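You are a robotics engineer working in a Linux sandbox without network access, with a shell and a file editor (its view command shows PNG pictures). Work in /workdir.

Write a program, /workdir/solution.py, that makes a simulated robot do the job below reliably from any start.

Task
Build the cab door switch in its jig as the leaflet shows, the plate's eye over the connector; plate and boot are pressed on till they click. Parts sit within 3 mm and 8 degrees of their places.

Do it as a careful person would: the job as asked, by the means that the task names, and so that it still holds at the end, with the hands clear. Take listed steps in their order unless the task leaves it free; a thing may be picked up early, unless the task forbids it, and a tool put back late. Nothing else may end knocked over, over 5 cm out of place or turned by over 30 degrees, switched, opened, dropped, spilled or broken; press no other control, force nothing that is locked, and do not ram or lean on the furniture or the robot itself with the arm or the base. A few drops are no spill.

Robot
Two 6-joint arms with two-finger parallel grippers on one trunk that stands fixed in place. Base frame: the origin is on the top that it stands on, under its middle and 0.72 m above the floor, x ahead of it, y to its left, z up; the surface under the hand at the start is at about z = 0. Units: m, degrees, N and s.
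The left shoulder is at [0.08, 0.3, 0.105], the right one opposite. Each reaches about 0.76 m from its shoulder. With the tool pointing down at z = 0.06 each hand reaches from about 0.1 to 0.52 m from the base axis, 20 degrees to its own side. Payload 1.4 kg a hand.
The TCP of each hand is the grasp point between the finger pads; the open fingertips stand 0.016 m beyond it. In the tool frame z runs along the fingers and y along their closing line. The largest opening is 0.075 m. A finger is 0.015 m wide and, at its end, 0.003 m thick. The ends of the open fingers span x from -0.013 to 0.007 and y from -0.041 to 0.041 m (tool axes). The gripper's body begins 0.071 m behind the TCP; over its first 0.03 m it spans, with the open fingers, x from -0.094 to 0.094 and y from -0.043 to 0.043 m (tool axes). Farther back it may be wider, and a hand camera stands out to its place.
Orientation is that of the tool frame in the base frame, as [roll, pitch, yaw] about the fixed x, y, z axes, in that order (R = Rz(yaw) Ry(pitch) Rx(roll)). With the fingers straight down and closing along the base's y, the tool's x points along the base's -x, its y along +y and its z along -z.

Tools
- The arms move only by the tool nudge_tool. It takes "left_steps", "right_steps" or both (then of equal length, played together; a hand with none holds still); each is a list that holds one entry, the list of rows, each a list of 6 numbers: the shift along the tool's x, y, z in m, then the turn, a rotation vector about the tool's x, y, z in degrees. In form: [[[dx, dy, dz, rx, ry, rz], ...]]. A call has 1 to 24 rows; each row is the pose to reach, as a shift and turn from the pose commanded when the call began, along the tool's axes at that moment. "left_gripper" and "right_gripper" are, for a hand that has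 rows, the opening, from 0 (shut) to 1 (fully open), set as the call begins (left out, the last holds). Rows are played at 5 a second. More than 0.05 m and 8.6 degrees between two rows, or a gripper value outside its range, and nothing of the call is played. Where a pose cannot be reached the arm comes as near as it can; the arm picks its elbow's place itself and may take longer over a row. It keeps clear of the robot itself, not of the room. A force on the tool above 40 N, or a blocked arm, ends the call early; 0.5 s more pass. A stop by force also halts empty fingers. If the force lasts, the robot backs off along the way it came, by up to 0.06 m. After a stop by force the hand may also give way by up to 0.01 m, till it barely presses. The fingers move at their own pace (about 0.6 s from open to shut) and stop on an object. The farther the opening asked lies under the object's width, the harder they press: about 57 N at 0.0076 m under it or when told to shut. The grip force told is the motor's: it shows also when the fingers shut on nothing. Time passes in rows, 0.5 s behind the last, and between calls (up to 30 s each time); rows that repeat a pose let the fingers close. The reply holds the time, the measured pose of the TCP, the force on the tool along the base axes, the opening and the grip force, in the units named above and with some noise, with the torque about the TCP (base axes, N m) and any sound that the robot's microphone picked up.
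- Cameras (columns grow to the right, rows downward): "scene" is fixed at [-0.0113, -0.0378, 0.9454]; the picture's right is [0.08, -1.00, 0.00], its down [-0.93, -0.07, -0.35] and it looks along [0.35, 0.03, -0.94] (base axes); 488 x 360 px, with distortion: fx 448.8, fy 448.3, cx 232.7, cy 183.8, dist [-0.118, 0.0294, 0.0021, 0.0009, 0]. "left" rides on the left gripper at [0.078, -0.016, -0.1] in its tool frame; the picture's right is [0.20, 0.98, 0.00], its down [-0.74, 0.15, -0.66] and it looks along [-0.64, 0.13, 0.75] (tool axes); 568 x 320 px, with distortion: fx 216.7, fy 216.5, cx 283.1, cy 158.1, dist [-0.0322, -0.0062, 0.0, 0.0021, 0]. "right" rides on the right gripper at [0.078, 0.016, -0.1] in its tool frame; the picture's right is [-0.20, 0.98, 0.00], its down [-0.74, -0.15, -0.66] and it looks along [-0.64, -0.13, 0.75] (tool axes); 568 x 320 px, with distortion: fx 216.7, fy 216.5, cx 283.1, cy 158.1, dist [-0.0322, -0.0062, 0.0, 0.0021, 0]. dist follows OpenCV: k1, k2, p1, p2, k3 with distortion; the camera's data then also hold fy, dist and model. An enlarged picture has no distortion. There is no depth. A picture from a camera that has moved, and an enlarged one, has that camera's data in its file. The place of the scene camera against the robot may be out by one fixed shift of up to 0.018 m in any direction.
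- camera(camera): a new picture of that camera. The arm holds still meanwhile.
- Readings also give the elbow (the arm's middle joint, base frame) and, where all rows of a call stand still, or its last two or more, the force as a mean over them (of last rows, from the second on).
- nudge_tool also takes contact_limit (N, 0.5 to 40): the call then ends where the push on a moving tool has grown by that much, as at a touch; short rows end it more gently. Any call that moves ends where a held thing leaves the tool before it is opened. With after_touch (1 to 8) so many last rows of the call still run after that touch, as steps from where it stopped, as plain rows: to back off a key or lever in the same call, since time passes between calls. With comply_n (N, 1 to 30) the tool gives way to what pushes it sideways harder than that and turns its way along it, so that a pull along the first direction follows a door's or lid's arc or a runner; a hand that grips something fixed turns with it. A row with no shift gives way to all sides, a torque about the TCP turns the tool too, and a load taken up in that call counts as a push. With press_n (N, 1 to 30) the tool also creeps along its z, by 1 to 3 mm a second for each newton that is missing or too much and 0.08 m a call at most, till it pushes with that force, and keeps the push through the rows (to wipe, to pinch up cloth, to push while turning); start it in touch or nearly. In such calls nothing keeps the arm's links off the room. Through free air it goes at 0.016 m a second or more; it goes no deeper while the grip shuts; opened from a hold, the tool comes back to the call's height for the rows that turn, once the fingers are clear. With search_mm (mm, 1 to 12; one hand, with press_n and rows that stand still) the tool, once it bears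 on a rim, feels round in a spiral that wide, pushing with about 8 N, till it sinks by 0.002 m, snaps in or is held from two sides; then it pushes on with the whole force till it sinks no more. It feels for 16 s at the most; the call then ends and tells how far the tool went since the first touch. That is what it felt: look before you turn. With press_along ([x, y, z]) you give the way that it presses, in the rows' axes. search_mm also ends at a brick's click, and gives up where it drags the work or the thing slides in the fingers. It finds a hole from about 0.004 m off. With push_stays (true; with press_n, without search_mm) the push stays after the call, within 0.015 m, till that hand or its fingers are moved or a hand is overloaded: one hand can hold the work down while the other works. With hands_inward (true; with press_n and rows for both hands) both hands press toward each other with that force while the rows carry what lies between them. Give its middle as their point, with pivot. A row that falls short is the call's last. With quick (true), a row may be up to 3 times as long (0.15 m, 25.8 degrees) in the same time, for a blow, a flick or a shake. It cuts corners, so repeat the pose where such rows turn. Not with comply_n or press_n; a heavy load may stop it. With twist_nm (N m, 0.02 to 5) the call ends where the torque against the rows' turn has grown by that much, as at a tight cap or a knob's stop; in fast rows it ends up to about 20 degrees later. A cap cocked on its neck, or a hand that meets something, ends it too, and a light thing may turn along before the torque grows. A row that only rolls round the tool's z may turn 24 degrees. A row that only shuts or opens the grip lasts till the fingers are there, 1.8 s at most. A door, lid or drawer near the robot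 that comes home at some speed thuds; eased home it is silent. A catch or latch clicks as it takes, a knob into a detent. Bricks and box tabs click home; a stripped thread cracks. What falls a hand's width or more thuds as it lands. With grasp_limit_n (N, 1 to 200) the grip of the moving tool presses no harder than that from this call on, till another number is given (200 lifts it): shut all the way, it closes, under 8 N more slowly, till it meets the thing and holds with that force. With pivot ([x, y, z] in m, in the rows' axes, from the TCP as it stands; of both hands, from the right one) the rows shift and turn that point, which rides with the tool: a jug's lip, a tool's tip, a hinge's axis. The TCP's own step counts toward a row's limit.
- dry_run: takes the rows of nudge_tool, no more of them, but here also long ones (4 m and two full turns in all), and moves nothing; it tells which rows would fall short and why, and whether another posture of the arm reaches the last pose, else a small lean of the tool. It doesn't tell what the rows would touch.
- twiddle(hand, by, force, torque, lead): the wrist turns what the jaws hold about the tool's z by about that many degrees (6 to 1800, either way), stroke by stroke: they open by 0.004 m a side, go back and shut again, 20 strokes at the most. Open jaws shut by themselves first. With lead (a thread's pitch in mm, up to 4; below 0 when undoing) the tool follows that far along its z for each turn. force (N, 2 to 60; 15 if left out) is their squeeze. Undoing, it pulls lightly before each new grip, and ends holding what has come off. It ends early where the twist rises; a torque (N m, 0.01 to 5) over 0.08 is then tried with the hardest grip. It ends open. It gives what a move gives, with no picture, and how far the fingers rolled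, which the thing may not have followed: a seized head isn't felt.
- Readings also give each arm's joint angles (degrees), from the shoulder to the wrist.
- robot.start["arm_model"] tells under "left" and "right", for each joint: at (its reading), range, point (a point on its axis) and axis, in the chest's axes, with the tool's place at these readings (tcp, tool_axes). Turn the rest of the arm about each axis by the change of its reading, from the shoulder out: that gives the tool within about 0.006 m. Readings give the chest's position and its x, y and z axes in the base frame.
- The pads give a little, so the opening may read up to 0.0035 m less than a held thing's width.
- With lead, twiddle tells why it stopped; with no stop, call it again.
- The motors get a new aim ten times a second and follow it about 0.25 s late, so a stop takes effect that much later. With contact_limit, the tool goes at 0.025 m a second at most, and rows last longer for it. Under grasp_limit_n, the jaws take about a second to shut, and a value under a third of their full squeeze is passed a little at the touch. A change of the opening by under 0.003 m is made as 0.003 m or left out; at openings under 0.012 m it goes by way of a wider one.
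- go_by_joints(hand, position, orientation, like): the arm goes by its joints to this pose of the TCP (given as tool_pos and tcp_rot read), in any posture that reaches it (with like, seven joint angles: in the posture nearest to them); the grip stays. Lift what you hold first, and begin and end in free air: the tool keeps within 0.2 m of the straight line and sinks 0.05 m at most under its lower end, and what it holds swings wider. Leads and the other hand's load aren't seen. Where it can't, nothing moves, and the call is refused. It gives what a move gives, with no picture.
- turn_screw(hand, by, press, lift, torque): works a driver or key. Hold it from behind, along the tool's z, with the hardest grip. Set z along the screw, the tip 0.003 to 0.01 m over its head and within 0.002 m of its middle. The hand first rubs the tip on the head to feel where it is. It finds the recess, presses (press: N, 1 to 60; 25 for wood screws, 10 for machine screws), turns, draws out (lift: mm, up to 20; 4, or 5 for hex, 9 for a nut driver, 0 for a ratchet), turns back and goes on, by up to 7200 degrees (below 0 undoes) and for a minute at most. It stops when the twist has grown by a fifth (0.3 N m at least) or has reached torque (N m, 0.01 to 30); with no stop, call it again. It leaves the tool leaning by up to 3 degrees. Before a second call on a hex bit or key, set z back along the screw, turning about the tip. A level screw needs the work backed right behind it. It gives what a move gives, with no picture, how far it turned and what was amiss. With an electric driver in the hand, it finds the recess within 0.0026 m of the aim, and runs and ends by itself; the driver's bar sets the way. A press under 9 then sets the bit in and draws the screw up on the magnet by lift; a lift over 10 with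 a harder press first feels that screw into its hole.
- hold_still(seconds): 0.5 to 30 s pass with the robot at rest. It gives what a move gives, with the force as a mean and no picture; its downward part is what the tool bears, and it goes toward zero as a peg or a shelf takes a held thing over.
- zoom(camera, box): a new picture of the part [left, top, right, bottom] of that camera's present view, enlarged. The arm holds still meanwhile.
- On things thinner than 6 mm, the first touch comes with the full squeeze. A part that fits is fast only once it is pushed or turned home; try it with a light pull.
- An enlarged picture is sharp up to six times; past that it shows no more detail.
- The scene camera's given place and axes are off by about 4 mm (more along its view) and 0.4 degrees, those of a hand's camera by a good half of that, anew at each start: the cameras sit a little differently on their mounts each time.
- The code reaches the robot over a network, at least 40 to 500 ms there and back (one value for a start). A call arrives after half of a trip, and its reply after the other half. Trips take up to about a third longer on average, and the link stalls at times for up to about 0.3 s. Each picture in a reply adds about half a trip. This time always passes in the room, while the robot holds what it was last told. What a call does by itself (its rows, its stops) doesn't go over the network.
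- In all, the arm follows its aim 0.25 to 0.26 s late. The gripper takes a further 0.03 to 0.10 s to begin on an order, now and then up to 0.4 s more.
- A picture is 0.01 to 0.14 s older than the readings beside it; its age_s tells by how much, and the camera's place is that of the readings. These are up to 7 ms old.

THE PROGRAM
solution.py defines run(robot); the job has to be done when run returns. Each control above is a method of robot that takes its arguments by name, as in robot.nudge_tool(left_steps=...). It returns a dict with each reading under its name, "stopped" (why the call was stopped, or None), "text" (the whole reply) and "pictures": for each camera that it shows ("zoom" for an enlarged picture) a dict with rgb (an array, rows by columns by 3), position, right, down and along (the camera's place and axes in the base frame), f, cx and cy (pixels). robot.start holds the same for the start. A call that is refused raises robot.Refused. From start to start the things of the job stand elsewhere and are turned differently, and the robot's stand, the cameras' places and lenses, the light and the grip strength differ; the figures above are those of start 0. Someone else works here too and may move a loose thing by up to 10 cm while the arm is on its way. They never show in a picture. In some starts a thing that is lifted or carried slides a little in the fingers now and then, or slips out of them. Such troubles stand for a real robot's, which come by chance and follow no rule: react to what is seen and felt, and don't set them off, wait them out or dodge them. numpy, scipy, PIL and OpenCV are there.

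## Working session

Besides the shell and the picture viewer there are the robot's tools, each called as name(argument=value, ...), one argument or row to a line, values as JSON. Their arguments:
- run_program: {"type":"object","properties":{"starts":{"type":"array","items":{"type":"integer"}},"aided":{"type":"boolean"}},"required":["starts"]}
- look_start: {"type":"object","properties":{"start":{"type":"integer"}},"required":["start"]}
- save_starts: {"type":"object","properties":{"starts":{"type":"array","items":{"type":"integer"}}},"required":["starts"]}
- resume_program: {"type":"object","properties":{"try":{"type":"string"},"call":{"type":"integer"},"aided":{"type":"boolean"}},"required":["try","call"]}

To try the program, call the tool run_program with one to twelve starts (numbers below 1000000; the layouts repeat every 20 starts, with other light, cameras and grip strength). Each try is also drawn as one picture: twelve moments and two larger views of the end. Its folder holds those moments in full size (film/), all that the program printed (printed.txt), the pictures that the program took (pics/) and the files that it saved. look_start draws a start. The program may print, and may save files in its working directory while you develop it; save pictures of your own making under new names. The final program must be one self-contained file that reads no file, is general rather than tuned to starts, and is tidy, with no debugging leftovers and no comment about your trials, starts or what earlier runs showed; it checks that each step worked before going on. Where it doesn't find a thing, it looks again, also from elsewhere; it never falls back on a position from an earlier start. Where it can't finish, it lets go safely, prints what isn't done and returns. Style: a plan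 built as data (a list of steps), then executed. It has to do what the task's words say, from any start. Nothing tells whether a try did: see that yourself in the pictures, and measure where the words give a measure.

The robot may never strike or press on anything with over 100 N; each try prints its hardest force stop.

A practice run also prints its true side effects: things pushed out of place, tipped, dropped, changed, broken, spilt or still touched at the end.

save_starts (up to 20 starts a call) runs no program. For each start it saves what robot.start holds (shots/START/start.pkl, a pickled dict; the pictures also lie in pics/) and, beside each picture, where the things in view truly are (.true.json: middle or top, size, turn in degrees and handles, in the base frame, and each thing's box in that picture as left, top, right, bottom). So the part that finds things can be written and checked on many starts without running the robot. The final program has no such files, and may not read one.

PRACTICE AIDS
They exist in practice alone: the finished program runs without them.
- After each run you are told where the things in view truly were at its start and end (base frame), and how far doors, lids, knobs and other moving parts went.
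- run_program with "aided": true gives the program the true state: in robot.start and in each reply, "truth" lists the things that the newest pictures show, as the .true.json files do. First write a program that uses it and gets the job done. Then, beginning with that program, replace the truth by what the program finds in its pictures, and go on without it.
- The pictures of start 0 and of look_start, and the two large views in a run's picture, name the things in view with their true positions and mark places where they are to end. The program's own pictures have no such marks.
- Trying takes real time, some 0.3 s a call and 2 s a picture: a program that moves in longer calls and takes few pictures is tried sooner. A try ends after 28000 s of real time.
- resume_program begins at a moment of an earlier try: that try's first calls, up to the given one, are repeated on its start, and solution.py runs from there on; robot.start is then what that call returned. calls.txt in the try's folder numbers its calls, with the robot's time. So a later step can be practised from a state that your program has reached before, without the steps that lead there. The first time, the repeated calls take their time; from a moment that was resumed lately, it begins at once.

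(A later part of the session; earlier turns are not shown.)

```bash
cd /workdir; cat src/d_parts.py src/e_arm.py
```

```text
# ---------------------------------------------------------------- the jig, the parts and the hand

def jig_shape():
    """Origin under the middle of the base, x towards the pocket's narrow end."""
    s = Shape(2.5)
    s.block((-60, 60), (-36.15, 36.15), (0, 9.8))
    for x, y in itertools.product((-51.35, 51.35), (-27.2, 27.2)):
        s.lathe([(4, 9.8), (4, 13.3)], x, y)
    outer, mouth = rectangle((-28.85, 34.05), (-24, 24)), rectangle((-20.95, 26.15), (-16, 16))
    for outline, z in ((outer, 9.8), (outer, 25), (mouth, 25), (rectangle((-19.45, 24.65), (-14.5, 14.5)), 23.3)):
        s.loop(outline, z)
    for k in range(4):
        s.line((*outer[k], 9.8), (*outer[k], 25))
        s.solid([(*corner, z) for corner in (outer[k], outer[k - 1], mouth[k], mouth[k - 1]) for z in (9.8, 25)])
    for k in (-1, 1):
        s.line((24.65, k * 9.7, 22.7), (10.1, k * 9.7, 22.7), (10.1, k * 14.5, 22.7))
    return s


def lettering_shape():
    """The strip of the jig's base that bears its name."""
    s = Shape()
    s.block((-28, 28), (-34, -27), (9, 11), edges=False)
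    return s


def housing_shape():
    """Origin under the bore, x towards the connector."""
    s = Shape()
    s.block((-13.85, 13.85), (-13.85, 13.85), (0, 35.8))
    s.block((13.85, 29.7), (-8.9, 8.9), (0.2, 18.3))
    s.ring(9.55, 35.8)
    s.ring(8.3, 34.4)
    s.line(*[(29.7, y, z) for y, z in ((-7.3, 1.8), (7.3, 1.8), (7.3, 16.7), (-7.3, 16.7), (-7.3, 1.8))])
    return s


def spring_shape():
    s = Shape(1.0)
    s.lathe([(6.8, 0.5), (6.8, 24.6)])
    return s


def plunger_shape():
    s = Shape(1.0)
    s.lathe([(4.2, 0), (4.2, 6.5)])
    s.lathe([(8.1, 6.5), (8.1, 10.1)])
    s.lathe([(6, 10.1), (6, 28.3), (5.6, 29.6), (4.7, 30.6), (3.4, 31)])
    return s


def plate_shape():
    """Origin on the underside in the middle of the collar, x towards the eye."""
    s = Shape(1.3)
    for radius, z, x in ((3.1, 0, 42.3), (3.1, 2, 42.3), (6.55, 0, 0), (6.55, 7.1, 0)):
        s.ring(radius, z, x)
    s.marks = len(s.edges)
    nose = [(42.3 + 11.15 * np.cos(a), 11.15 * np.sin(a)) for a in np.linspace(-78, 78, 9) * DEG]
    body = [nose[-1], (14, 16.65), (-17.1, 16.65), (-17.1, -16.65), (14, -16.65), nose[0]]
    s.solid([(x, y, z) for x, y in body + nose for z in (0, 2)])
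    for z in (0, 2):
        s.line(*[(x, y, z) for x, y in body])
        s.ring(11.15, z, 42.3, arc=(-78, 78))
    s.lathe([(9, 2), (9, 5.5), (7.6, 7.1)])
    for k in (-1, 1):
        s.line(*[(x, k * 17.05, z) for x, z in ((-9, 0), (-9, -9.4), (9, -9.4), (9, 0))])
        s.block((-9, 9), (k * 15.5, k * 17.05), (-9.4, 0), edges=False)
    return s


def boot_shape():
    s = Shape(1.0)
    s.lathe([(12.9, 0), (12.9, 8), (12.2, 11.2), (10, 14.8)])
    s.lathe([(10, 14.8), (10.5, 15.8), (7.4, 21.6), (6, 22)])
    return s


def board_shape():
    """The black kit board, which parts may lean or stand on."""
    s = Shape(2.5)
    s.block((-55, 55), (-30, 30), (0, 10))
    s.block((-47, 7), (-9, 9), (10, 22))
    s.lathe([(4, 10), (4, 20)], 36, -14)
    return s


def leaflet_shape(length):
    """A leaning sheet with its foot along the y axis."""
    s = Shape()
    s.solid([(x, y, z) for y in (-length / 2, length / 2) for x, z in ((0, -20), (0, 0), (130, 265), (190, -20))])
    return s


def trunk_shape():
    """The camera post, the arms' feet and the bounds of the work to either side, in the base frame."""
    s = Shape()
    s.block((-300, 900), (-900, -435), (0, 900), edges=False)
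    s.block((-300, 900), (480, 900), (0, 900), edges=False)
    s.post([(58, 0), (58, 35), (42, 70)])
    s.solid([(x + dx, y, z) for x, z in ((5, 70), (-230, 600)) for dx, y in rectangle((-28, 28), (-24, 24))])
    for y in (-300, 300):
        s.block((20, 100), (y - 95, y + 95), (0, 6), edges=False)
        s.post([(45, 0), (45, 120)], 70, y)
    return s


@lru_cache(maxsize=None)
def hand_shape(opening):
    """The hand in the tool frame, with the fingers this many mm apart."""
    s = Shape()
    for k in (-1, 1):
        def at(*corners):
            return [(x, k * (opening / 2 + 0.2 + y), z) for x, y, z in corners]
        s.line(*at((5.6, 2.75, 15), (5.95, 7.3, -11.5), (5.8, 23.5, -50)))
        s.line(*at((5.6, 0.2, 15.7), (5.6, 2.2, 15.7)))
        knee = [(5.8, 0, -11.5), (5.8, 7.2, -11.5), (-41, 1.5, -11.5), (-41, 6, -11.5)]
        s.solid(at(*knee, (5.5, 0, 15.7), (5.5, 2.5, 15.7), (-5, 0, 15.7), (-5, 2.5, 15.7)))
        s.solid(at(*knee, *[(x, y, z) for x in (5.7, -95) for y in (3, 23.4) for z in (-53, -71)]))
    s.block((-95, 18), (-45, 45), (-101, -62), edges=False)
    s.block((-95, -10), (-32, 32), (-200, -101), edges=False)
    return s


@lru_cache(maxsize=None)
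def hand_points(opening):
    """Points all over the hand, the camera and the wrist, in the tool frame."""
    fingers = [(x, k * (opening / 2 + y), z)
               for z, far, thick in ((16, -5, 3), (11, -12, 4), (6, -18, 5), (0, -26, 6), (-11, -41, 8), (-30, -65, 15), (-53, -95, 24))
               for x in np.linspace(6, far, 4) for y in (0, thick) for k in (-1, 1)]
    body = itertools.product((-95, -55, -20, 18), (-45, 0, 45), (-65, -101))
    camera = [(x, y, z) for x, z in ((95, -86), (111, -104), (80, -132), (62, -114)) for y in (-37, 37)]
    wrist = itertools.product((-95, -10), (-32, 32), (-150, -200))
    return np.array([*fingers, *body, *camera, *wrist]) * MM


@dataclass
class Look:
    """The range of View.colours on a thing, how much of it shows them, and the least contrast of its corners."""
    low: tuple
    high: tuple
    share: float = 1.0
    contrast: float = 0.0

    def holds(self, colours):
        return np.all((colours >= self.low) & (colours <= self.high), axis=-1)


@dataclass(eq=False)
class Part:
    """Lengths are in m, heights in the part's own frame unless said otherwise."""
    name: str
    shape: Shape
    look: Look
    rests: list       # rotation vectors (degrees) to the ways it lies, the usual way first
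    sides: tuple      # the directions in which the pads may close on it; none for a round part
    width: float      # between the pads
    grip: float       # height of the point that the pads take
    squeeze: float    # N
    mouth: float      # its height over the housing's bottom where it begins to enter
    release: float    # ... where it is let go
    spare: float      # how much higher than that it may be let go
    seat: float       # its height when it is home
    push: float = 0   # N with which it is pressed down before it is let go

    @property
    def round(self):
        return not self.sides

    def seen_in(self, view, point):
        return view.filled(point) if self.look is WIRE else view

    def resting(self, rests):
        """All the poses in which it may lie in these ways on the bench, with its middle over the origin."""
        poses = []
        for rest in rests:
            R = turn(np.array(rest) * DEG)
            corners = (self.shape.corners - self.shape.middle) @ R.T
            count = 1 if self.round and abs(R[2, 2]) > 0.99 else int(np.abs(corners[:, :2]).max() / (0.75 * MM))
            for yaw in np.arange(count) * 2 * np.pi / count:
                poses.append(pose(-corners[:, 2].min() * Z, turn(yaw * Z) @ R) @ pose(-self.shape.middle))
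        return poses


BROWN = Look((3.5, 0.38, -0.14, 0), (5.3, 1.4, 0.1, 1), 0.65, 0.004)
WIRE = Look((3.6, -0.9, -0.1, 0.016), (6, 0.4, 0.14, 1), 0.9, 0.003)
WHITE = Look((4.6, -0.2, -0.05, 0), (6, 0.38, 0.12, 0.045), 0.75, 0.0005)
STEEL = Look((4.2, -0.3, -0.06, 0), (6, 0.48, 0.14, 1), 0.55, 0.02)
BLACK = Look((0, -0.25, -0.08, 0), (4.5, 0.28, 0.08, 1), 0.7, 0.005)
SLATE = Look((3.3, -0.3, -0.07, 0), (4.8, 0.33, 0.07, 1))
GREEN = Look((0, -0.5, 0.13, 0), (6, 0.25, 1, 1))

UPRIGHT = (0, 0, 0)
HOUSING = Part("housing", housing_shape(), BROWN, [UPRIGHT, (90, 0, 0), (-90, 0, 0), (0, -90, 0), (180, 0, 0)],
               (X, Y), width=0.028, grip=0.028, squeeze=35, mouth=0.013, release=0.0, spare=0.0, seat=0.0, push=4)
SPRING = Part("spring", spring_shape(), WIRE, [UPRIGHT, (0, 90, 0)],
              (), width=0.0136, grip=0.021, squeeze=15, mouth=0.036, release=0.022, spare=0.008, seat=0.006)
PLUNGER = Part("plunger", plunger_shape(), WHITE, [UPRIGHT, (0, 97, 0)],
               (), width=0.012, grip=0.024, squeeze=15, mouth=0.033, release=0.026, spare=0.002, seat=0.0245)
PLATE = Part("plate", plate_shape(), STEEL, [(0, 12, 0), (0, -12, 0), (0, 172, 0)],
             (Y,), width=0.034, grip=-0.002, squeeze=45, mouth=0.057, release=0.037, spare=0.0, seat=0.036, push=28)
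BOOT = Part("boot", boot_shape(), BLACK, [UPRIGHT, (0, 104, 0)],
            (), width=0.026, grip=0.009, squeeze=5, mouth=0.057, release=0.041, spare=0.003, seat=0.038)
PARTS = [HOUSING, SPRING, PLUNGER, PLATE, BOOT]
JIG, LETTERING, BOARD, TRUNK = jig_shape(), lettering_shape(), board_shape(), trunk_shape()
POCKET = pose([-0.0054, 0, 0.012])


# ---------------------------------------------------------------- the arms

JOINTS = [0, 1, 3, 4, 5, 6]
APPROACH = np.array([1, 1, 1, -1, 1, 1])
RUN_UP = np.array([1.0, 1.8, 1.5, 1.5, 1.5, 1.5]) * DEG
EASE = (1, 1, 0.6, 0.3, 0.15, 0.05, 0)
DRAG = np.array([0.15, 0.57, 0.2, 0.2, 0.3, 0.25]) * DEG
STIFFNESS = np.array([80, 80, 80, 10, 10, 10])
TIP = 16 * MM
NO_LOAD = np.zeros((0, 3))
# Balls that fill the left arm: link (upper arm, forearm, wrist, hand), middle in its axes, and radius, in mm.
BALLS = np.array([
    (0, -21, -5, 15, 55), (0, 32, 4, 5, 59), (0, 98, 0, 0, 39), (0, 150, 0, 0, 38), (0, 200, 0, 0, 40), (0, 258, 0, 0, 48),
    (1, 44, -10, 30, 49), (1, 100, 2, 29, 31), (1, 146, 4, 21, 32), (1, 203, 0, 12, 39), (1, 255, -3, -3, 47),
    (2, 79, 3, 32, 34), (2, 107, 0, 23, 32),
    (3, -46, 0, -151, 32), (3, -93, -7, -96, 9), (3, -97, 46, -61, 1), (3, -88, -55, -71, 7), (3, -39, 37, -72, 4),
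    (3, -42, -42, -83, 7), (3, 0, 36, -74, 6), (3, 6, -30, -69, 3), (3, 86, -17, -110, 9), (3, 26, -9, -115, 5),
    (3, 3, 48, -22, 8), (3, -4, -39, -29, 18), (3, -11, 0, -4, 9)])
LINKS, RADII = BALLS[:, 0], BALLS[:, 4] * MM
FOOT = np.array([86, 208, 48]) * MM    # the inner front top corner of the box round the left arm's foot
ROOM = 16 * MM                         # the robot does not come nearer than this to itself


class Trouble(Exception):
    """Something did not go as planned."""


class Slip(Trouble):
    """A part has left the fingers near a place."""

    def __init__(self, part, place):
        super().__init__(f"the {part.name} has slipped out of the fingers")
        self.place = place


def shortfall(shares):
    """Grows as any of the shares falls below one."""
    return np.square(np.maximum(1 - np.asarray(shares), 0)).sum()


def camera_pose(picture):
    u, _, v = np.linalg.svd(np.c_[picture["right"], picture["down"], picture["along"]])
    return pose(picture["position"], u @ v)


class Arm:
    """One arm. Joint vectors are in the motors' readings; poses are true ones, as far as known.

    offsets and shift are the errors of the readings, and fix is the shift as a recent look at the
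    jig has put it right. aim is what the motors were last told, and drag the part of it that friction takes up.
    part is what the hand holds, hold its pose in the tool frame and span the opening at which it
    was taken. heard_click stays set from a click till it is cleared.
    """

    def __init__(self, robot, side):
        self.robot, self.side = robot, side
        self.sign = 1 if side == "left" else -1
        start = robot.start
        model, chest = start["arm_model"][side], np.array(start["chest position"])
        self.axes = unit(np.array(model["axis"])[JOINTS])
        self.points = np.array(model["point"])[JOINTS] + chest
        self.zero = np.array(model["at"])[JOINTS] * DEG
        self.limits = np.array(model["range"])[JOINTS].T * DEG
        u, _, v = np.linalg.svd(np.array(model["tool_axes"]).T)
        self.home = pose(model["tcp"] + chest, u @ v)
        self.base = self.points[0] * [1, 1, 0]
        self.offsets = np.zeros(6)
        self.shift = self.fix = np.eye(4)
        self.take(start)
        self.aim, self.drag = self.joints, np.zeros(6)
        self.lens = start["pictures"][side]
        self.mount = inv(self.forward(self.joints)) @ camera_pose(self.lens)
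        self.parked = pose([0.22, 0.335 * self.sign, 0.135], hand_axes(0))
        self.parked_balls = self.balls(self.nearest(self.parked))
        self.mishaps = []     # tool poses at which something has gone wrong
        self.knows_fingers = False
        self.sightings = []
        self.part, self.hold, self.span = None, np.eye(4), 0.0
        self.heard_click = False

    @property
    def carried(self):
        return self.tool @ self.hold

    @property
    def load(self):
        """The corners of what the hand holds, in the tool frame."""
        return NO_LOAD if self.part is None else apply(self.hold, self.part.shape.corners)

    # Kinematics

    def chain(self, joints):
        """The tool's pose, and each joint's axis and place."""
        T, axes, points = np.eye(4), [], []
        for axis, point, swing in zip(self.axes, self.points, joints - self.zero):
            axes.append(T[:3, :3] @ axis)
            points.append(T[:3, :3] @ point + T[:3, 3])
            R = turn(axis * swing)
            T = T @ pose(point - R @ point, R)
        return T @ self.home, np.array(axes), np.array(points)

    def forward(self, joints):
        return self.chain(joints)[0]

    def jacobian(self, joints):
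        T, axes, points = self.chain(joints)
        return np.c_[np.cross(axes, T[:3, 3] - points), axes].T

    def balls(self, joints):
        T, axes, points = self.chain(joints)
        frames = [pose(points[k], axes_along(np.cross(points[k + 1] - points[k], axes[k]), axes[k])) for k in (1, 2, 3)] + [T]
        return np.vstack([apply(frame, BALLS[LINKS == k, 1:4] * [MM, self.sign * MM, MM]) for k, frame in enumerate(frames)])

    def room(self, joints, opening, others):
        """How far the arm stays from itself, from the camera post and the feet, and from each set of other balls."""
        balls, hand = self.balls(joints), apply(self.forward(joints), hand_points(round(opening / MM)))
        own, *across = (cdist(balls, centres) - RADII - RADII[:, None] for centres in (balls, *others))
        post = np.hypot(balls[:, 0] - 0.049 + 0.46 * balls[:, 2], balls[:, 1]) - 0.027 - RADII
        feet = np.linalg.norm(np.maximum((np.abs(hand) - FOOT) * [1, -1, 1], 0), axis=1)
        return np.array([own[LINKS > 1][:, LINKS == 0].min(), post.min(), feet.min(), *(gaps.min() for gaps in across)])

    def nearest(self, tool, joints=None):
        """The joint angles that bring the tool nearest to a pose, its place counting most."""
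        if joints is None:
            joints = self.zero.copy()
            joints[0] += self.axes[0, 2] * bearing(apply(tool, [-0.045, 0, -0.13]) - self.base)
            joints[5] += self.axes[5, 2] * wrap(bearing(tool[:3, 1]) - bearing(self.forward(joints)[:3, 1]))
        goal, weights = inv(self.fix) @ tool, np.repeat([1, 0.1], 3)
        low, high = self.limits + [[DEG], [-DEG]]
        for _ in range(20):
            joints = np.clip(joints, low, high)
            J = self.jacobian(joints + self.offsets) * weights[:, None]
            miss = difference(goal, self.forward(joints + self.offsets)) * weights
            pull = J.T @ miss
            J = J * ~((joints <= low) & (pull < 0) | (joints >= high) & (pull > 0))
            step = np.linalg.solve(J.T @ J + (1e-6 + miss @ miss) * np.eye(6), J.T @ miss)
            if np.abs(step).max() < 1e-4:
                break
            joints = joints + step * min(1, 0.5 / np.abs(step).max())
        return np.clip(joints, low, high)

    def tool_at(self, joints):
        return self.fix @ self.forward(joints + self.offsets)

    @property
    def tool(self):
        return self.tool_at(self.joints)

    def joints_for(self, tool):
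        """The joint angles for a tool pose, or None where it is out of reach."""
        joints = self.nearest(tool)
        miss = difference(self.tool_at(joints), tool) / STEP
        return joints if np.abs(miss).max() < 0.3 else None

    def strain(self, joints):
        """Grows as joints near their ends, as the arm stretches and as the elbow swings out to the side."""
        room = np.minimum(joints - self.limits[0], self.limits[1] - joints) / (np.array([10, 10, 10, 4, 28, 10]) * DEG)
        elbow = self.chain(joints)[2][2]
        return shortfall([*room, joints[2] / (50 * DEG)]) + 4 * shortfall([(0.4 + elbow[1]) / 0.04])

    # Moving

    def take(self, reply):
        self.reply = reply
        read = pose(reply[self.side + "_tool_pos"],
                    Rotation.from_euler("xyz", reply[self.side + "_tcp_rot"], degrees=True).as_matrix())
        rough = np.array(reply[self.side + "_joint angles"])[JOINTS] * DEG
        J, miss = self.jacobian(rough) / STEP[:, None], difference(read, self.forward(rough)) / STEP
        self.joints = rough + np.linalg.solve(J.T @ J + np.eye(6) / DEG ** 2, J.T @ miss)
        self.opening = max(reply[self.side + "_opening"], 0)
        self.force = np.array(reply[self.side + "_contact_force"])

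    def rows(self, aims):
        """Joint aims as the robot takes them; a turn goes on past a half turn rather than jumping round."""
        back, rows = inv(self.forward(self.aim)), [np.zeros(6)]
        for aim in aims:
            row = difference(back @ self.forward(aim), np.eye(4)) / np.repeat([1, DEG], 3)
            if np.linalg.norm(row - rows[-1]) > 180:
                row[3:] -= 360 * unit(row[3:])
            rows.append(row)
        return {self.side + "_steps": [np.array(rows[1:]).tolist()]}

    def objection(self, path):
        """What the robot has against a path of joint angles, or None."""
        text = self.robot.dry_run(**self.rows(path[::-(len(path) // 25 + 1)][::-1]))["text"]
        if "fall short" in text: print('   dry',self.side,text[text.find('('):][:130])
        return text if "fall short" in text else None

    def play(self, aims, opening=None, **options):
        """Sends joint aims as rows, and tells whether all of them were played."""
        if opening is not None:
            options[self.side + "_gripper"] = float(np.clip(opening / 0.075, 0, 1))
        for start in range(0, len(aims), 24):
            chunk = aims[start:start + 24]
            reply = self.robot.nudge_tool(**self.rows(chunk), **options)
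            self.take(reply)
            said = reply["text"].lower()
            self.heard_click |= "snap" in said or "click" in said
            self.aim = chunk[-1]
            if reply["stopped"] or "short by" in said:
                print('   !!',self.side,reply["stopped"],said[said.find('row'):][:120] if 'short by' in said else '')
                self.aim, self.drag = self.joints, np.zeros(6)
                if "held thing left" in said:
                    self.lose_hold()
                return False
        return True

    def check_hold(self):
        if self.part is not None and self.opening < 0.55 * self.span:
            self.lose_hold()

    def lose_hold(self):
        part, self.part = self.part, None
        if part is not None:
            raise Slip(part, (self.tool @ self.hold)[:3, 3])

    def spaced(self, waypoints):
        """Joint aims through the waypoints, within the joints' ranges and no farther apart than a row may be."""
        aims, last = [], self.aim
        for goal in waypoints:
            goal = np.clip(goal, *(self.limits + [[0.3 * DEG], [-0.3 * DEG]]))
            steps = [self.jacobian(joints) @ (goal - last) for joints in (last, goal)]
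            length = max(max(np.linalg.norm(s[:3]) / 0.03, np.linalg.norm(s[3:]) / (7 * DEG)) for s in steps)
            aims += list(np.linspace(last, goal, int(length) + 2)[1:])
            last = goal
        return aims

    def line(self, goal, joints, stride=0.02):
        """Joint angles along a straight line from where the joints put the tool."""
        start = self.tool_at(joints)
        step, path = difference(goal, start), []
        count = int(max(np.linalg.norm(step[:3]) / stride, np.linalg.norm(step[3:]) / (6 * DEG))) + 1
        for k in range(count):
            joints = self.nearest(moved(start, step * (k + 1) / count), joints)
            path.append(joints)
        return path

    def land(self, joints, which=np.ones(6), by=(), **options):
        """Runs the chosen joints up to their angles from the usual side, so that friction acts as foreseen."""
        goal = np.where(which, joints + APPROACH * DRAG, self.aim - self.drag)
        self.drag = which * APPROACH * DRAG
        if self.play(self.spaced([*by, *(goal - share * which * APPROACH * RUN_UP for share in EASE)]), **options):
            self.aim = self.aim - 0.4 * which * np.clip(joints - self.joints, -2 * DEG, 2 * DEG)
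        self.check_hold()

    def follow(self, path, **options):
        """Moves the joints along a short path from where they are, allowing for friction."""
        rest = self.aim - self.drag - self.joints
        self.drag = DRAG * np.clip((path[-1] - self.joints) / (0.15 * DEG), -1, 1)
        self.play(self.spaced([joints + rest + self.drag for joints in path]), **options)
        self.check_hold()

    def glide(self, goal, stride=0.006, **options):
        self.follow(self.line(goal, self.joints, stride), **options)

    def lowered(self, joints, height):
        """The joints with the shoulder alone turned till the held part is at a height."""
        joints = joints.copy()
        for _ in range(3):
            here, there = ((self.tool_at(joints + step * np.eye(6)[1]) @ self.hold)[2, 3] for step in (0, 0.01))
            joints[1] += 0.01 * (height - here) / (there - here)
        return joints

    def press(self, point, most, travel):
        """Pushes straight down on a point ever harder, till something clicks or gives way, and eases off again."""
        start, rest = self.tool, self.aim
        force = np.r_[-Z, np.cross(point - start[:3, 3], -Z)]
        give = self.jacobian(self.joints).T @ force / STIFFNESS
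        for push in np.arange(0, most, 4.0):
            if self.heard_click or start[2, 3] - self.tool[2, 3] > travel:
                break
            if not self.play(self.spaced([rest + (push + more) * give for more in (2, 4, 4)])):
                break
            print('    press',push+4,self.force,((self.tool[:3,3]-start[:3,3])/MM).round(1),self.heard_click)
        self.drag = np.zeros(6)
        self.play(self.spaced(np.linspace(self.aim, self.joints, 5)[1:]))

    def grip(self, opening, force=200):
        self.play([self.aim] * 2, opening, grasp_limit_n=force)

    # Seeing

    def blocker(self):
        return hand_shape(round(self.opening / MM)), self.tool, 0.8 * MM

    def picture(self, box):
        reply = self.robot.zoom(camera=self.side, box=[float(b) for b in box])
        view = View(reply["pictures"]["zoom"], self.tool @ self.mount)
        view.blockers = [self.blocker()]
        return view

    def look_at(self, points, margin=0.008):
        """An enlarged picture that holds the points."""
        p = apply(inv(self.tool @ self.mount), points)
        size = np.array(self.lens["rgb"].shape[1::-1], float)
        pixels = [self.lens["cx"], self.lens["cy"]] + self.lens["f"] * p[:, :2] / np.maximum(p[:, 2:], 0.03)
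        pad = self.lens["f"] * margin / max(p[:, 2].mean(), 0.03)
        low, high = np.clip([pixels.min(axis=0) - pad, pixels.max(axis=0) + pad], 0, size)
        half = size * np.clip(((high - low) / size).max(), 1 / 6, 1) / 2
        centre = np.clip((low + high) / 2, half, size - half)
        return self.picture([*(centre - half), *(centre + half)])

    def find_own_fingers(self):
        """Corrects the camera's mount by where the fingers show."""
        fingers = hand_shape(round(self.opening / MM))
        view = self.look_at(apply(self.tool, fingers.edges[fingers.edges[:, 0, 2] > -0.03, 0]))
        view.camera, view.blockers = self.mount, []
        spread = [3 * MM] * 3 + [0.15 * DEG] * 3
        fits = [fit_shape(fingers, [view], pose(x * X), spread, (6, 4, 2, 1, 0.6), np.eye(4)) for x in (-0.005, 0, 0.005)]
        best = max(fits, key=lambda fit: fit.score)
        if best.score > 0.5:
            self.mount = inv(best.pose) @ self.mount
        return best.score > 0.5
```

```bash
cd /workdir; cat src/f_find.py src/g_bench.py
```

```text
# ---------------------------------------------------------------- finding things in pictures

CELL = 0.05
LIKELY, SURE = 0.42, 0.62


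def on_bench(places):
    return (np.abs(places[..., :2] - [0.29, 0]) < [0.27, 0.42]).all(axis=-1)


def patches(view, look, shortest, longest):
    """The poses of the oblong patches of a colour, each facing both ways."""
    pixels = np.mgrid[:view.size[1]:3, :view.size[0]:3][::-1].transpose(1, 2, 0)
    places = view.on_level(pixels.reshape(-1, 2), 0.015)
    mask = look.holds(view.colours(pixels)) & view.open_to(places).reshape(pixels.shape[:2])
    labels = cv2.connectedComponents(mask.astype(np.uint8))[1].ravel()
    found = []
    for label in np.flatnonzero(np.bincount(labels)[1:] > 35) + 1:
        corners = cv2.boxPoints(cv2.minAreaRect((places[labels == label, :2] / MM).astype(np.float32))) * MM
        short, long = sorted((corners[1] - corners[0], corners[2] - corners[1]), key=np.linalg.norm)
        middle = np.r_[corners.mean(axis=0), 0]
        if shortest < np.linalg.norm(long) < longest and np.linalg.norm(short) > 0.018 and on_bench(middle):
            found += [pose(middle, turn(bearing(way * long) * Z)) for way in (1, -1)]
    return found


def fit_fixture(shape, view, guess, reach):
    """A large thing's pose in a view whose camera may be off by some centimetres and degrees."""
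    spread = np.array([10, 10, 10, 4, 4, 10]) * STEP
    starts = scan(shape, [view], [guess @ pose(R=turn(a * DEG * Z)) for a in range(-9, 10, 3)], slides(reach))
    fits = [fit_shape(shape, [view], T, spread, (6, 4, 3, 2, 1.2, 0.7)) for _, T in starts]
    return max(fits + [Fit(guess)], key=lambda fit: fit.score * min(fit.seen, 200))


def find_fixture(shape, views, look, shortest, longest):
    """The pose of a large thing that stands level on the bench, or None."""
    fits = [fit_fixture(shape, view, T, 0.03) for view in views for T in patches(view, look, shortest, longest)]
    best = max(fits + [Fit(np.eye(4))], key=lambda fit: fit.score * min(fit.seen, 300))
    if best.score > 0.55 and best.seen > 120:
        return pose(best.pose[:3, 3] * [1, 1, 0], turn(bearing(best.pose[:3, 0]) * Z))
    return None


def find_leaflets(views, jig):
    """The leaflets that stand behind the work, found by where they cut off the blue mat."""
    grid = np.stack(np.meshgrid(np.arange(0.25, 0.6, 0.002), np.arange(-0.44, 0.6, 0.01), 0.0), -1).reshape(-1, 3)
    grid = grid[JIG.gap_to(apply(inv(jig), grid)) > 0.025]
    feet, seen = np.zeros((0, 3)), np.zeros((0, 3))
    for view in views:
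        places = grid[view.open_to(grid - 0.004 * X) & view.open_to(grid + 0.02 * X)]
        if len(places):
            tones = view.colours(view.project(places[:, None] + np.outer([-4, 4, 9, 14, 20], X) * MM))
            blue = tones[:, :, 1] < -0.3
            feet = np.vstack([feet, places[blue[:, 0] & ~blue[:, 1:].any(axis=1) & (tones[:, 1:, 0].max(axis=1) > 4.7)]])
            seen = np.vstack([seen, np.c_[places[:, :2], blue[:, 0]]])
    leaflets = []
    while len(feet):
        lines = [(x, slope) for x in np.arange(0.25, 0.6, 0.004) for slope in np.arange(-0.2, 0.21, 0.04)]
        near = [feet[np.abs(feet[:, 0] - x - slope * feet[:, 1]) < 0.008] for x, slope in lines]
        foot = max(near, key=lambda points: len(np.unique(points[:, 1])) + len(points) / 100)
        ys = np.unique(foot[:, 1])
        ys = max(np.split(ys, np.flatnonzero(np.diff(ys) > 0.045) + 1), key=len)
        if len(ys) < 9:
            break
        foot = foot[(foot[:, 1] >= ys[0]) & (foot[:, 1] <= ys[-1])]
        slope, x = np.polyfit(foot[:, 1], foot[:, 0], 1)
        y = (ys[0] + ys[-1]) / 2
        mat_behind = seen[(np.abs(seen[:, 0] - x - slope * seen[:, 1] - 0.05) < 0.03) & (np.abs(seen[:, 1] - y) < 0.4 * np.ptp(ys)), 2]
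        print('  leaflet',round(x+slope*y,3),round(y,3),round(np.ptp(ys),2),len(mat_behind),round(mat_behind.mean(),2))
        real = mat_behind.sum() <= 0.15 * len(mat_behind)
        if real:
            leaflets.append((leaflet_shape(np.ptp(ys) / MM + 40), pose([x + slope * y, y, 0], turn(-slope * Z))))
        feet = feet[(np.abs(feet[:, 1] - y) > np.ptp(ys) / 2 + 0.005) | (not real) & (np.abs(feet[:, 0] - x - slope * feet[:, 1]) > 0.012)]
    return leaflets


def rating(part, view, fit):
    """How well a fit shows the part: by its edges, its colour and how much of it is in sight."""
    inner = apply(fit.pose, part.shape.inner)
    colours = view.colours(view.project(inner[view.open_to(inner)]))
    if len(colours) < 10:
        return 0.0
    colour = part.look.holds(colours).mean() / part.look.share
    value = fit.score * np.minimum([0.4 + 0.9 * fit.marks, len(colours) / len(inner) + 0.25, colour ** 2], 1).prod()
    if part.look is BROWN:
        around = apply(fit.pose, part.shape.middle) * [1, 1, 0] + slides(0.045)[::7]
        around = around[view.open_to(around)]
        brown = around[view.colours(view.project(around))[:, 1] > 0.8 * np.median(colours[:, 1])]
        back = inv(fit.pose)
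        value *= (1 + part.shape.hides(apply(back, view.eye), apply(back, brown), 1.5 * MM).sum()) / (1 + len(brown))
    if part.look is WIRE:
        value = min(value * np.interp(coil_contrast(view, fit.pose), [0, 0.35], [0.75, 1.4]), 1)
    return value


def coil_contrast(view, spring):
    """How much more fine detail shows within the outline of a spring at this pose than just outside it."""
    wiry, inner = view.filled(spring[:3, 3]).tone[:, :, 1:], apply(spring, SPRING.shape.inner)
    _, _, pixels, normals = view.edges_of(SPRING.shape, spring, anywhere=True)
    sides = [pick_pixels(wiry, pixels + way * 0.0025 * view.scale(spring[:3, 3]) * normals)[:, 0] for way in (1, -1)]
    return np.percentile(pick_pixels(wiry, view.project(inner[view.open_to(inner)]))[:, 0], 25) - np.median(np.minimum(*sides))


def shows_spring(view, housing):
    """Whether the coil shows down the bore of the housing at this pose, and nowhere over its top."""
    def wiry(points):
        points = apply(housing, points)
        points = points[view.inside(view.project(points))]
        return WIRE.holds(view.colours(view.project(points))).mean() if len(points) > 40 else np.nan
    grid, eye = slides(0.013), apply(inv(housing), view.eye)
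    radii = np.linalg.norm(grid, axis=1)
    coil, top = grid[radii < 0.0065] + 0.03 * Z, grid[np.abs(radii - 0.0115) < 0.001] + 0.0358 * Z
    mouth = coil + (eye - coil) * 0.0058 / (eye[2] - 0.03)
    print('    spring',wiry(coil[np.linalg.norm(mouth[:, :2], axis=1) < 0.008]),wiry(top))
    return wiry(coil[np.linalg.norm(mouth[:, :2], axis=1) < 0.008]) > 0.35 and wiry(top) < 0.12


def refit(part, view, guess, reach, turns=(0,)):
    """The rating and the fit of the part near a guessed pose."""
    seen, middle = part.seen_in(view, guess[:3, 3]), pose(apply(guess, part.shape.middle))
    poses = [middle @ pose(R=turn(a * DEG * Z)) @ inv(middle) @ guess for a in turns]
    tilt = 10 if part is PLATE else 4
    fits = [fit_shape(part.shape, [seen], T, np.array([5, 5, 5, tilt, tilt, 8]) * STEP, (3, 2, 1.2, 0.7, 0.5))
            for _, T in scan(part.shape, [seen], poses, slides(reach), 2)]
    return max([(rating(part, view, fit), fit) for fit in fits] + [(0.0, Fit(guess))], key=first)


def busy_cells(part, view):
    """The middles of the squares of bench in which the view shows corners or curves near the part's colour."""
    pixels = np.argwhere(view.corners[4:-4:2, 4:-4:2] > part.look.contrast)[:20000, ::-1] * 2 + 4
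    if len(pixels) == 0:
        return []
    places = view.on_level(pixels[part.look.holds(view.colours(pixels))], 0.012)
    places = places[view.open_to(places) & on_bench(places)]
    cells, counts = np.unique(np.round(places[:, :2] / CELL), axis=0, return_counts=True)
    return np.c_[cells * CELL, 0 * counts][counts >= 5]


def detect(part, view, rests, cells):
    """The (rating, pose) pairs of whatever in these squares may be the part, lying in one of these ways."""
    shifts, found = slides(0.6 * CELL), []
    for rest in rests:
        poses, hits = part.resting([rest]), []
        for cell in cells:
            hits += scan(part.shape, [part.seen_in(view, cell)], [shifted(T, cell) for T in poses], shifts, 4)
        for _, T in distinct(part, hits, 4):
            value, fit = refit(part, view, T, 0.002)
            found.append((value, fit.pose))
    return found


def alike(part, A, B, distance=0.012, degrees=25):
    """Whether two poses show the part lying the same way at the same place."""
    ways = angle(A[:3, 2], B[:3, 2]) if part.round else np.linalg.norm(difference(A, B)[3:])
    ways = min(ways, np.pi - ways) if part is SPRING else ways
    return ways < degrees * DEG and np.linalg.norm((apply(A, part.shape.middle) - apply(B, part.shape.middle))[:2]) < distance


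def distinct(part, rated, count):
    """The best of the (rating, pose, ...) items whose poses differ from one another."""
    kept = []
    for item in sorted(rated, key=lambda item: -item[0]):
        if len(kept) < count and not any(alike(part, item[1], other[1]) for other in kept):
            kept.append(item)
    return kept


def cross_check(part, views, rated):
    """Rates the likeliest poses anew by all the views that show their places."""
    poses = [T for value, T in distinct(part, rated, 7) if value > 0.3]
    totals, weights = np.zeros(len(poses)), np.full(len(poses), 0.15)
    for view in views:
        for k, T in enumerate(poses):
            share = view.open_to(apply(T, part.shape.inner)).mean()
            if share > 0.7:
                totals[k] += share * refit(part, view, T, 0.012, (-4, 0, 4))[0]
                weights[k] += share
    return list(zip(totals / weights, poses))


@dataclass
class Belief:
    """A pose and its covariance, sharpened look by look while the hand moves about."""
    pose: np.ndarray
    covariance: np.ndarray
    camera: np.ndarray

    def add(self, fit, view):
        shift, swing = np.linalg.norm(difference(view.camera, self.camera).reshape(2, 3), axis=1)
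        drift = np.repeat([0.5 * MM + 0.01 * shift + 3 * MM * swing, 0.2 * DEG + 0.02 * swing], 3)
        before = self.covariance + np.diag(drift ** 2)
        ray = np.r_[unit(fit.pose[:3, 3] - view.eye), 0, 0, 0]
        noise = np.linalg.inv(fit.information + np.eye(6)) + np.diag((0.3 * STEP) ** 2) + np.outer(ray, ray) * (3 * MM) ** 2
        gain = before @ np.linalg.inv(before + noise)
        self.pose = moved(self.pose, gain @ difference(fit.pose, self.pose))
        self.covariance, self.camera = before - gain @ before, view.camera


# ---------------------------------------------------------------- the bench: where things are

STATIONS = [(side, 0.25, y, 90) for side in (1, -1) for y in (0.28, 0.17, 0.06)]
MORE_STATIONS = [(side, x, y, heading) for side in (1, -1)
                 for x, y, heading in ((0.22, 0.1, 45), (0.22, 0.22, 130), (0.2, 0.26, 20), (0.2, 0.04, 115))]
DETOURS = sorted((np.array([-back, 0, up]) for back in (0, 0.015, 0.03, 0.06) for up in np.arange(0, 0.08, 0.01)),
                 key=lambda shift: shift[2] - 1.5 * shift[0])
NUDGES = np.array(list(itertools.product(range(-3, 3), range(-2, 3), range(3)))) * 0.02
BULGES = [np.zeros(3)] + [turn(k * np.pi / 4 * Z) @ (size * X) for size in (0.04, 0.08, 0.13) for k in range(8)]
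SLANTS = [np.zeros(3)] + [turn(k * np.pi / 4 * Z) @ (size * X) for size in (0.4, 0.8, 1.5) for k in range(8)]
LEVELS = (0.01, 0.024, 0.048)
OFFSET_SPREAD = np.array([1.0, 0.9, 1.2, 3.0, 1.6, 2.8]) * DEG


class Bench:
    """The two arms and what they have seen of the bench."""

    def __init__(self, robot):
        self.arms = [Arm(robot, "right"), Arm(robot, "left")]
        self.jig = None
        self.walls = [(TRUNK, np.eye(4))]
        self.boards = []
        self.loose = {}       # the loose parts' poses on the bench
        self.built = {}       # the fitted parts' poses in the jig
        self.pictures = []
        self.let_downs = []   # places where a close look did not show the part

    def other(self, arm):
        return self.arms[arm is self.arms[0]]

    # Keeping clear

    def fixtures(self, but=None):
        jig = [] if self.jig is None else [(JIG, self.jig)]
        return jig + self.boards + [(part.shape, self.jig @ T) for part, T in self.built.items() if part is not but]

    def things(self, but=None):
        return self.fixtures(but) + [(part.shape, T) for part, T in self.loose.items() if part is not but]

    def fixture_gap(self, points):
        return np.min([shape.gap_to(apply(inv(T), points)) for shape, T in self.fixtures()], axis=0)

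    @staticmethod
    def gaps(tool, opening, things, load=NO_LOAD):
        """How far the hand, with the points of its load, stays from each thing."""
        opening = round(opening / MM)
        points, back = apply(tool, np.vstack([hand_points(opening), load])), inv(tool)
        return np.array([min(shape.gap_to(apply(inv(T), points)).min(),
                             hand_shape(opening).gap_to(apply(back @ T, shape.corners)).min()) for shape, T in things])

    def effort(self, arm, tool, opening, but=None, others=None, margin=0.005):
        """Grows as a pose strains the arm or brings it near anything; the other arm is parked unless its balls are given."""
        joints = arm.joints_for(tool)
        if joints is None:
            return np.inf
        near = [(shape, T) for shape, T in self.things(but) if np.linalg.norm(T[:3, 3] - tool[:3, 3]) < 0.2]
        hand = apply(tool, hand_points(round(opening / MM)))
        shares = [*self.gaps(tool, opening, near) / margin, *self.gaps(tool, opening, self.walls) / 0.02,
                  hand[np.linalg.norm(hand - tool[:3, 3], axis=1) > 0.03, 2].min() / 0.005,
                  *arm.room(joints, opening, others or [self.other(arm).parked_balls]) / ROOM]
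        mishaps = sum(np.abs(difference(tool, other) / STEP).max() < 14 for other in arm.mishaps)
        return arm.strain(joints) + 0.05 * joints[5] ** 2 + 4 * shortfall(shares) + mishaps

    def vantage(self, arm, tools):
        """An easy pose from which to look: one of these, the first ones for choice, or one close by."""
        best = (np.inf, tools[0])
        options = [(12 * np.linalg.norm(shift) + 0.15 * k, shifted(tool, shift)) for k, tool in enumerate(tools) for shift in NUDGES]
        for extra, tool in sorted(options, key=first):
            if extra < best[0] - 0.15:
                best = min(best, (extra + self.effort(arm, tool, 0.075, margin=0.018), tool), key=first)
        return best[1]

    # Moving about

    def swerves(self, arm, poses, seeds, opening):
        """A straight way and ways bowed aside; those that should keep the robot clear of itself come first."""
        other = self.other(arm)
        balls, options = [other.balls(other.joints)], []
        for bulge in BULGES:
            way = [shifted(T, np.sin(a) * bulge) for T, a in zip(poses, np.linspace(0, np.pi, len(poses)))]
            rooms = np.array([arm.room(arm.nearest(T, joints), opening, balls) for T, joints in zip(way, seeds)])
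            lack = shortfall((rooms - np.minimum(rooms[[0, -1]].min(axis=0) - ROOM, 0)) / ROOM)
            if not bulge.any() and lack < 0.1:
                yield way
            else:
                lack += 0.3 * shortfall([self.gaps(T, opening, self.walls).min() / 0.02 for T in way[1::2]])
                options.append((lack + 3 * np.linalg.norm(bulge), way))
        yield from (way for _, way in sorted(options, key=first)[:8])

    def raised(self, poses, opening, load):
        """The poses of a way, moved so that the hand and its load stay above and off everything known."""
        floor = 0.04 if len(load) else 0.055 if self.loose else 0.105
        obstacles, detours = self.things() + self.walls, []
        for T in poses:
            lift = max(floor - apply(T, np.vstack([hand_points(round(opening / MM)), load]))[:, 2].min(), 0) * Z
            shifts = DETOURS if T[0, 3] > 0.18 else [shift for shift in DETOURS if shift[0] == 0]
            clear = (shift for shift in shifts if self.gaps(shifted(T, lift + shift), opening, obstacles, load).min() > 0.014)
            detours.append(np.abs(lift + next(clear, 0.03 * Z)))
        return [shifted(T, shift) for T, shift in zip(poses, maximum_filter1d(np.array(detours), 5, axis=0) * [-1, 1, 1])]

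    def route(self, arm, goal, opening, *onward):
        """Joint angles on a safe way to the goal, and straight on to further poses, that the robot agrees to; or None."""
        last, start, end = arm.nearest(goal), arm.tool[:3, 3], goal[:3, 3]
        count = int(max(np.linalg.norm(end - start) / 0.026, np.abs(last - arm.joints).max() / (6 * DEG))) + 2
        seeds = np.linspace(arm.joints, last, count)
        straight = [pose(place, arm.tool_at(joints)[:3, :3]) for place, joints in zip(np.linspace(start, end, count), seeds)]
        for way in self.swerves(arm, straight, seeds, opening):
            way = self.raised(way, opening, arm.load)
            path = arm.line(way[0], arm.joints) + [arm.nearest(T, joints) for T, joints in zip(way[1:], seeds[1:])]
            path += arm.line(goal, path[-1])[:-1] + [arm.nearest(goal, last)]
            for tool in onward:
                path += arm.line(tool, path[-1])
            objection = arm.objection(path)
            if objection is None:
                return path
            if "no clear posture" in objection:
                break
        return None

    def gets_to(self, arm, goal, opening=None):
        """Takes a hand to a pose; tells whether it got there."""
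        arm.fix = arm.shift
        for _ in range(2):
            path = self.route(arm, goal, max(arm.opening, opening or 0))
            if path is None:
                break
            arm.land(path[-1], by=path[:-1], opening=opening)
            if np.linalg.norm(difference(arm.tool, arm.tool_at(path[-1]))[:3]) < 0.02:
                return True
            if arm.reply["stopped"]:
                break
        arm.mishaps.append(goal)
        return False

    def travel(self, arm, goal, opening=None):
        if not self.gets_to(arm, goal, opening):
            raise Trouble(f"the {arm.side} hand was held up on its way")

    def lift(self, arm, height):
        """Raises a hand, on a slant where it would else come too near the robot itself."""
        other = self.other(arm)

        def cost(slant):
            tools = [shifted(arm.tool, share * height * (Z + slant)) for share in (0.4, 1)]
            rooms = [arm.room(arm.nearest(T, arm.joints), arm.opening, [other.balls(other.joints)]) / ROOM for T in tools]
            gaps = [self.gaps(T, arm.opening, self.things() + self.walls, arm.load).min() / 0.005 for T in tools]
            return np.linalg.norm(slant) + 3 * shortfall(rooms) + 0.3 * shortfall(gaps)
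        for slant in sorted(SLANTS, key=cost)[:10]:
            path = arm.line(shifted(arm.tool, height * (Z + slant)), arm.joints, 0.006)
            if arm.objection(path) is None:
                if slant.any(): print('  slant',slant.round(2))
                arm.follow(path)
                return

    def go_and_look(self, arm, tools):
        """Takes a hand to an easy pose near one of these, the other hand being parked."""
        self.park(self.other(arm))
        if not any(self.gets_to(arm, self.vantage(arm, tools), 0.075) for _ in range(4)):
            raise Trouble(f"the {arm.side} hand finds no place to look from")

    def park(self, arm):
        arm.fix = arm.shift
        if np.abs(difference(arm.tool_at(arm.nearest(arm.parked)), arm.tool) / STEP).max() > 15:
            self.travel(arm, arm.parked)

    # The jig, and the arms' errors as it shows them

    def sight_jig(self, arm, joints, view):
        fit = fit_fixture(JIG, view, self.jig, 0.06)
        if fit.score > 0.6 and fit.seen > 150:
            arm.sightings.append((joints, inv(view.camera) @ fit.pose, fit.information))
            self.calibrate()

    def calibrate(self):
        """Finds the jig's pose and the arms' errors that agree best with all sightings.

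        The errors leave each hand's place at its starting posture nearly as it is read.
        """
        def unpack(x):
            errors = x[4:].reshape(2, 9)
            return pose(x[:3] * MM, turn(x[3] * DEG * Z)), errors[:, :6] * DEG, errors[:, 6:] * MM
        noise = np.diag((np.repeat([0.7, 0.3], 3) * STEP) ** 2)
        seen = [(k, arm, joints, arm.mount @ jig, np.linalg.cholesky(np.linalg.inv(noise + np.linalg.inv(information))).T)
                for k, arm in enumerate(self.arms) for joints, jig, information in arm.sightings]

        def misfit(x):
            place, offsets, shifts = unpack(x)
            errors = [weights @ difference(shifted(arm.forward(joints + offsets[k]) @ jig, shifts[k]), place)
                      for k, arm, joints, jig, weights in seen]
            at_home = [shifts[k] + (arm.forward(arm.zero + offsets[k]) - arm.home)[:3, 3] for k, arm in enumerate(self.arms)]
            return np.concatenate([*errors, *offsets / OFFSET_SPREAD, *np.divide(at_home, 2.5 * MM), x[2:3] / 0.3])
        start = np.r_[self.jig[:2, 3] / MM, 0, bearing(self.jig[:3, 0]) / DEG,
                      *[np.r_[arm.offsets / DEG, arm.shift[:3, 3] / MM] for arm in self.arms]]
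        self.jig, offsets, shifts = unpack(least_squares(misfit, start, loss="soft_l1", f_scale=2.0, max_nfev=12).x)
        for k, arm in enumerate(self.arms):
            arm.offsets = offsets[k]
            arm.shift = arm.fix = pose(shifts[k])

    # Looking over the bench

    def views(self, since=0):
        """The pictures of the bench, one by one, with their cameras placed as is now known."""
        for arm, joints, picture in self.pictures[since:]:
            tool = arm.shift @ arm.forward(joints + arm.offsets)
            view = View(picture, tool @ arm.mount)
            view.blockers = [(hand_shape(75), tool, 2 * MM)] + [(shape, T, 0) for shape, T in self.walls]
            view.blockers += [(part.shape, self.jig @ T, 2 * MM) for part, T in self.built.items()]
            yield view

    def sweep(self, side, x, y, heading):
        """Takes a hand to a station and pictures the band of bench before its fingers."""
        arm = self.arms[side > 0]
        self.park(self.other(arm))
        if not self.gets_to(arm, pose([x, y * side, 0.135], hand_axes(-side * heading * DEG)), 0.075):
            return
        arm.knows_fingers = arm.knows_fingers or arm.find_own_fingers()
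        height, width = arm.lens["rgb"].shape[:2]
        for left in (0.04, 0.46):
            view = arm.picture([left * width, 0, (left + 0.5) * width, 0.5 * height])
            self.pictures.append((arm, arm.joints, view.picture))

    def find_jig(self):
        for arm in self.arms:
            arm.glide(pose([0.24, *arm.tool[1:3, 3]], arm.tool[:3, :3]), 0.028)
        for stations in (STATIONS, MORE_STATIONS):
            for station in stations:
                self.sweep(*station)
            self.jig = find_fixture(JIG, self.views(), GREEN, 0.04, 0.1)
            if self.jig is not None:
                return
        raise Trouble("the jig is nowhere to be seen")

    def learn_arms(self):
        """Sights the jig from several sides with each hand, and then places the walls and the kit board."""
        for (arm, joints, _), view in zip(self.pictures, self.views()):
            if view.inside(view.project(self.jig[:3, 3]), 20):
                self.sight_jig(arm, joints, view)
        self.walls[1:] = find_leaflets(self.views(), self.jig)
        for arm in self.arms:
            for swing, height in ((50, 0.125), (-10, 0.085), (-75, 0.11)):
                R = hand_axes(bearing(self.jig[:3, 3] - arm.base) - arm.sign * swing * DEG)
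                self.go_and_look(arm, [pose(self.jig[:3, 3] + 0.02 * R[:, 0] + height * Z, R)])
                view = arm.look_at(apply(self.jig, JIG.corners), 0.025)
                self.pictures.append((arm, arm.joints, view.picture))
                self.sight_jig(arm, arm.joints, view)
        if min(len(arm.sightings) for arm in self.arms) < 2:
            raise Trouble("the jig could not be made out well enough")
        del self.walls[1:]
        self.walls += find_leaflets(self.views(), self.jig)
        board = find_fixture(BOARD, self.views(), SLATE, 0.06, 0.16)
        self.boards = [] if board is None else [(BOARD, board)]

    def spot(self, part, view, rests, cells):
        """What may be the part in these squares of bench, or on top of the things that stand in front of them."""
        cells, grid = np.reshape(cells, (-1, 3)), slides(0.6 * CELL)[::37]
        raised = [cell for level in LEVELS for cell in cells + (view.eye - cells) * level / view.eye[2]
                  if np.any((self.fixture_gap(cell + grid - 0.004 * Z) < 0) & (self.fixture_gap(cell + grid + 0.004 * Z) > 0))]
        return self.weighed(part, detect(part, view, rests, cells) + detect(part, view, rests, raised))

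    def weighed(self, part, rated):
        """The ratings, less where the part would hang in the air or lie inside something, or the jig's lettering looks like a coil."""
        def soundness(T):
            points = apply(T, np.vstack([part.shape.inner, part.shape.corners]))
            gaps = self.fixture_gap(points)
            lettering = part is SPRING and LETTERING.gap_to(apply(inv(self.jig) @ T, [part.shape.middle]))[0] < 0.012
            support = np.interp(min(gaps.min(), points[:, 2].min()), [0.005, 0.012], [1, 0.5])
            return (gaps > -0.0015).mean() * support * (0.55 if lettering else 1)
        return [(value * soundness(T), T) for value, T in rated]

    def candidates(self, part, since=0):
        """What may be the part in the pictures, best first; odd ways of lying are tried when the usual one fails."""
        def doubted(rated):
            return [(value - 0.2 * sum(other is part and alike(part, T, place, 0.02, 180) for other, place in self.let_downs), T)
                    for value, T in self.weighed(part, rated)]
        found, best = [], []
        for rests in ([part.rests] if part is SPRING else [part.rests[:1], part.rests[1:]]):
            found += [hit for view in self.views(since) for hit in self.spot(part, view, rests, busy_cells(part, view))]
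            best = distinct(part, doubted(cross_check(part, self.views(since), found)), 2)
            if best and best[0][0] > SURE:
                break
        print('  candidates',part.name,[(round(float(v),2),(T[:3,3]/MM).round().tolist(),round(angle(T[:3,2],Z)/DEG)) for v,T in best])
        return best + [(0.0, None)]

    def bare_spots(self):
        """The places on the bench round which the newest pictures show nothing."""
        spots = np.array(list(itertools.product(np.arange(0.14, 0.37, 0.025), np.arange(-0.3, 0.31, 0.025), [0])))
        for shape, T in self.things() + self.walls:
            spots = spots[shape.gap_to(apply(inv(T), spots + 0.005 * Z)) > 0.05]
        disc = slides(0.045)[::17]
        disc, bare = disc[np.linalg.norm(disc, axis=1) < 0.045], np.zeros(len(spots), bool)
        for view in self.views():
            for k, spot in enumerate(spots):
                area = (spot + disc)[view.open_to(spot + disc)]
                if len(area) > 0.85 * len(disc):
                    bare[k] = pick_pixels(view.corners[:, :, None], view.project(area)).max() < 0.002
        return spots[bare]

    def find_parts(self):
        for part in PARTS:
            value, T = self.candidates(part)[0]
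            if value > LIKELY:
                self.loose[part] = T

    def search(self, part, near):
        """Looks over the bench afresh for a part, beginning near a place."""
        since = len(self.pictures)
        for stations in (STATIONS, MORE_STATIONS):
            for station in sorted(stations, key=lambda s: (s[0] * near[1] < 0, abs(s[0] * (s[2] + 0.03) - near[1]))):
                self.sweep(*station)
                value, T = self.candidates(part, len(self.pictures) - 2)[0]
                if value > SURE:
                    break
            else:
                value, T = self.candidates(part, since)[0]
            if value > LIKELY:
                self.loose[part] = T
                return
        raise Trouble(f"the {part.name} is nowhere to be seen")
```

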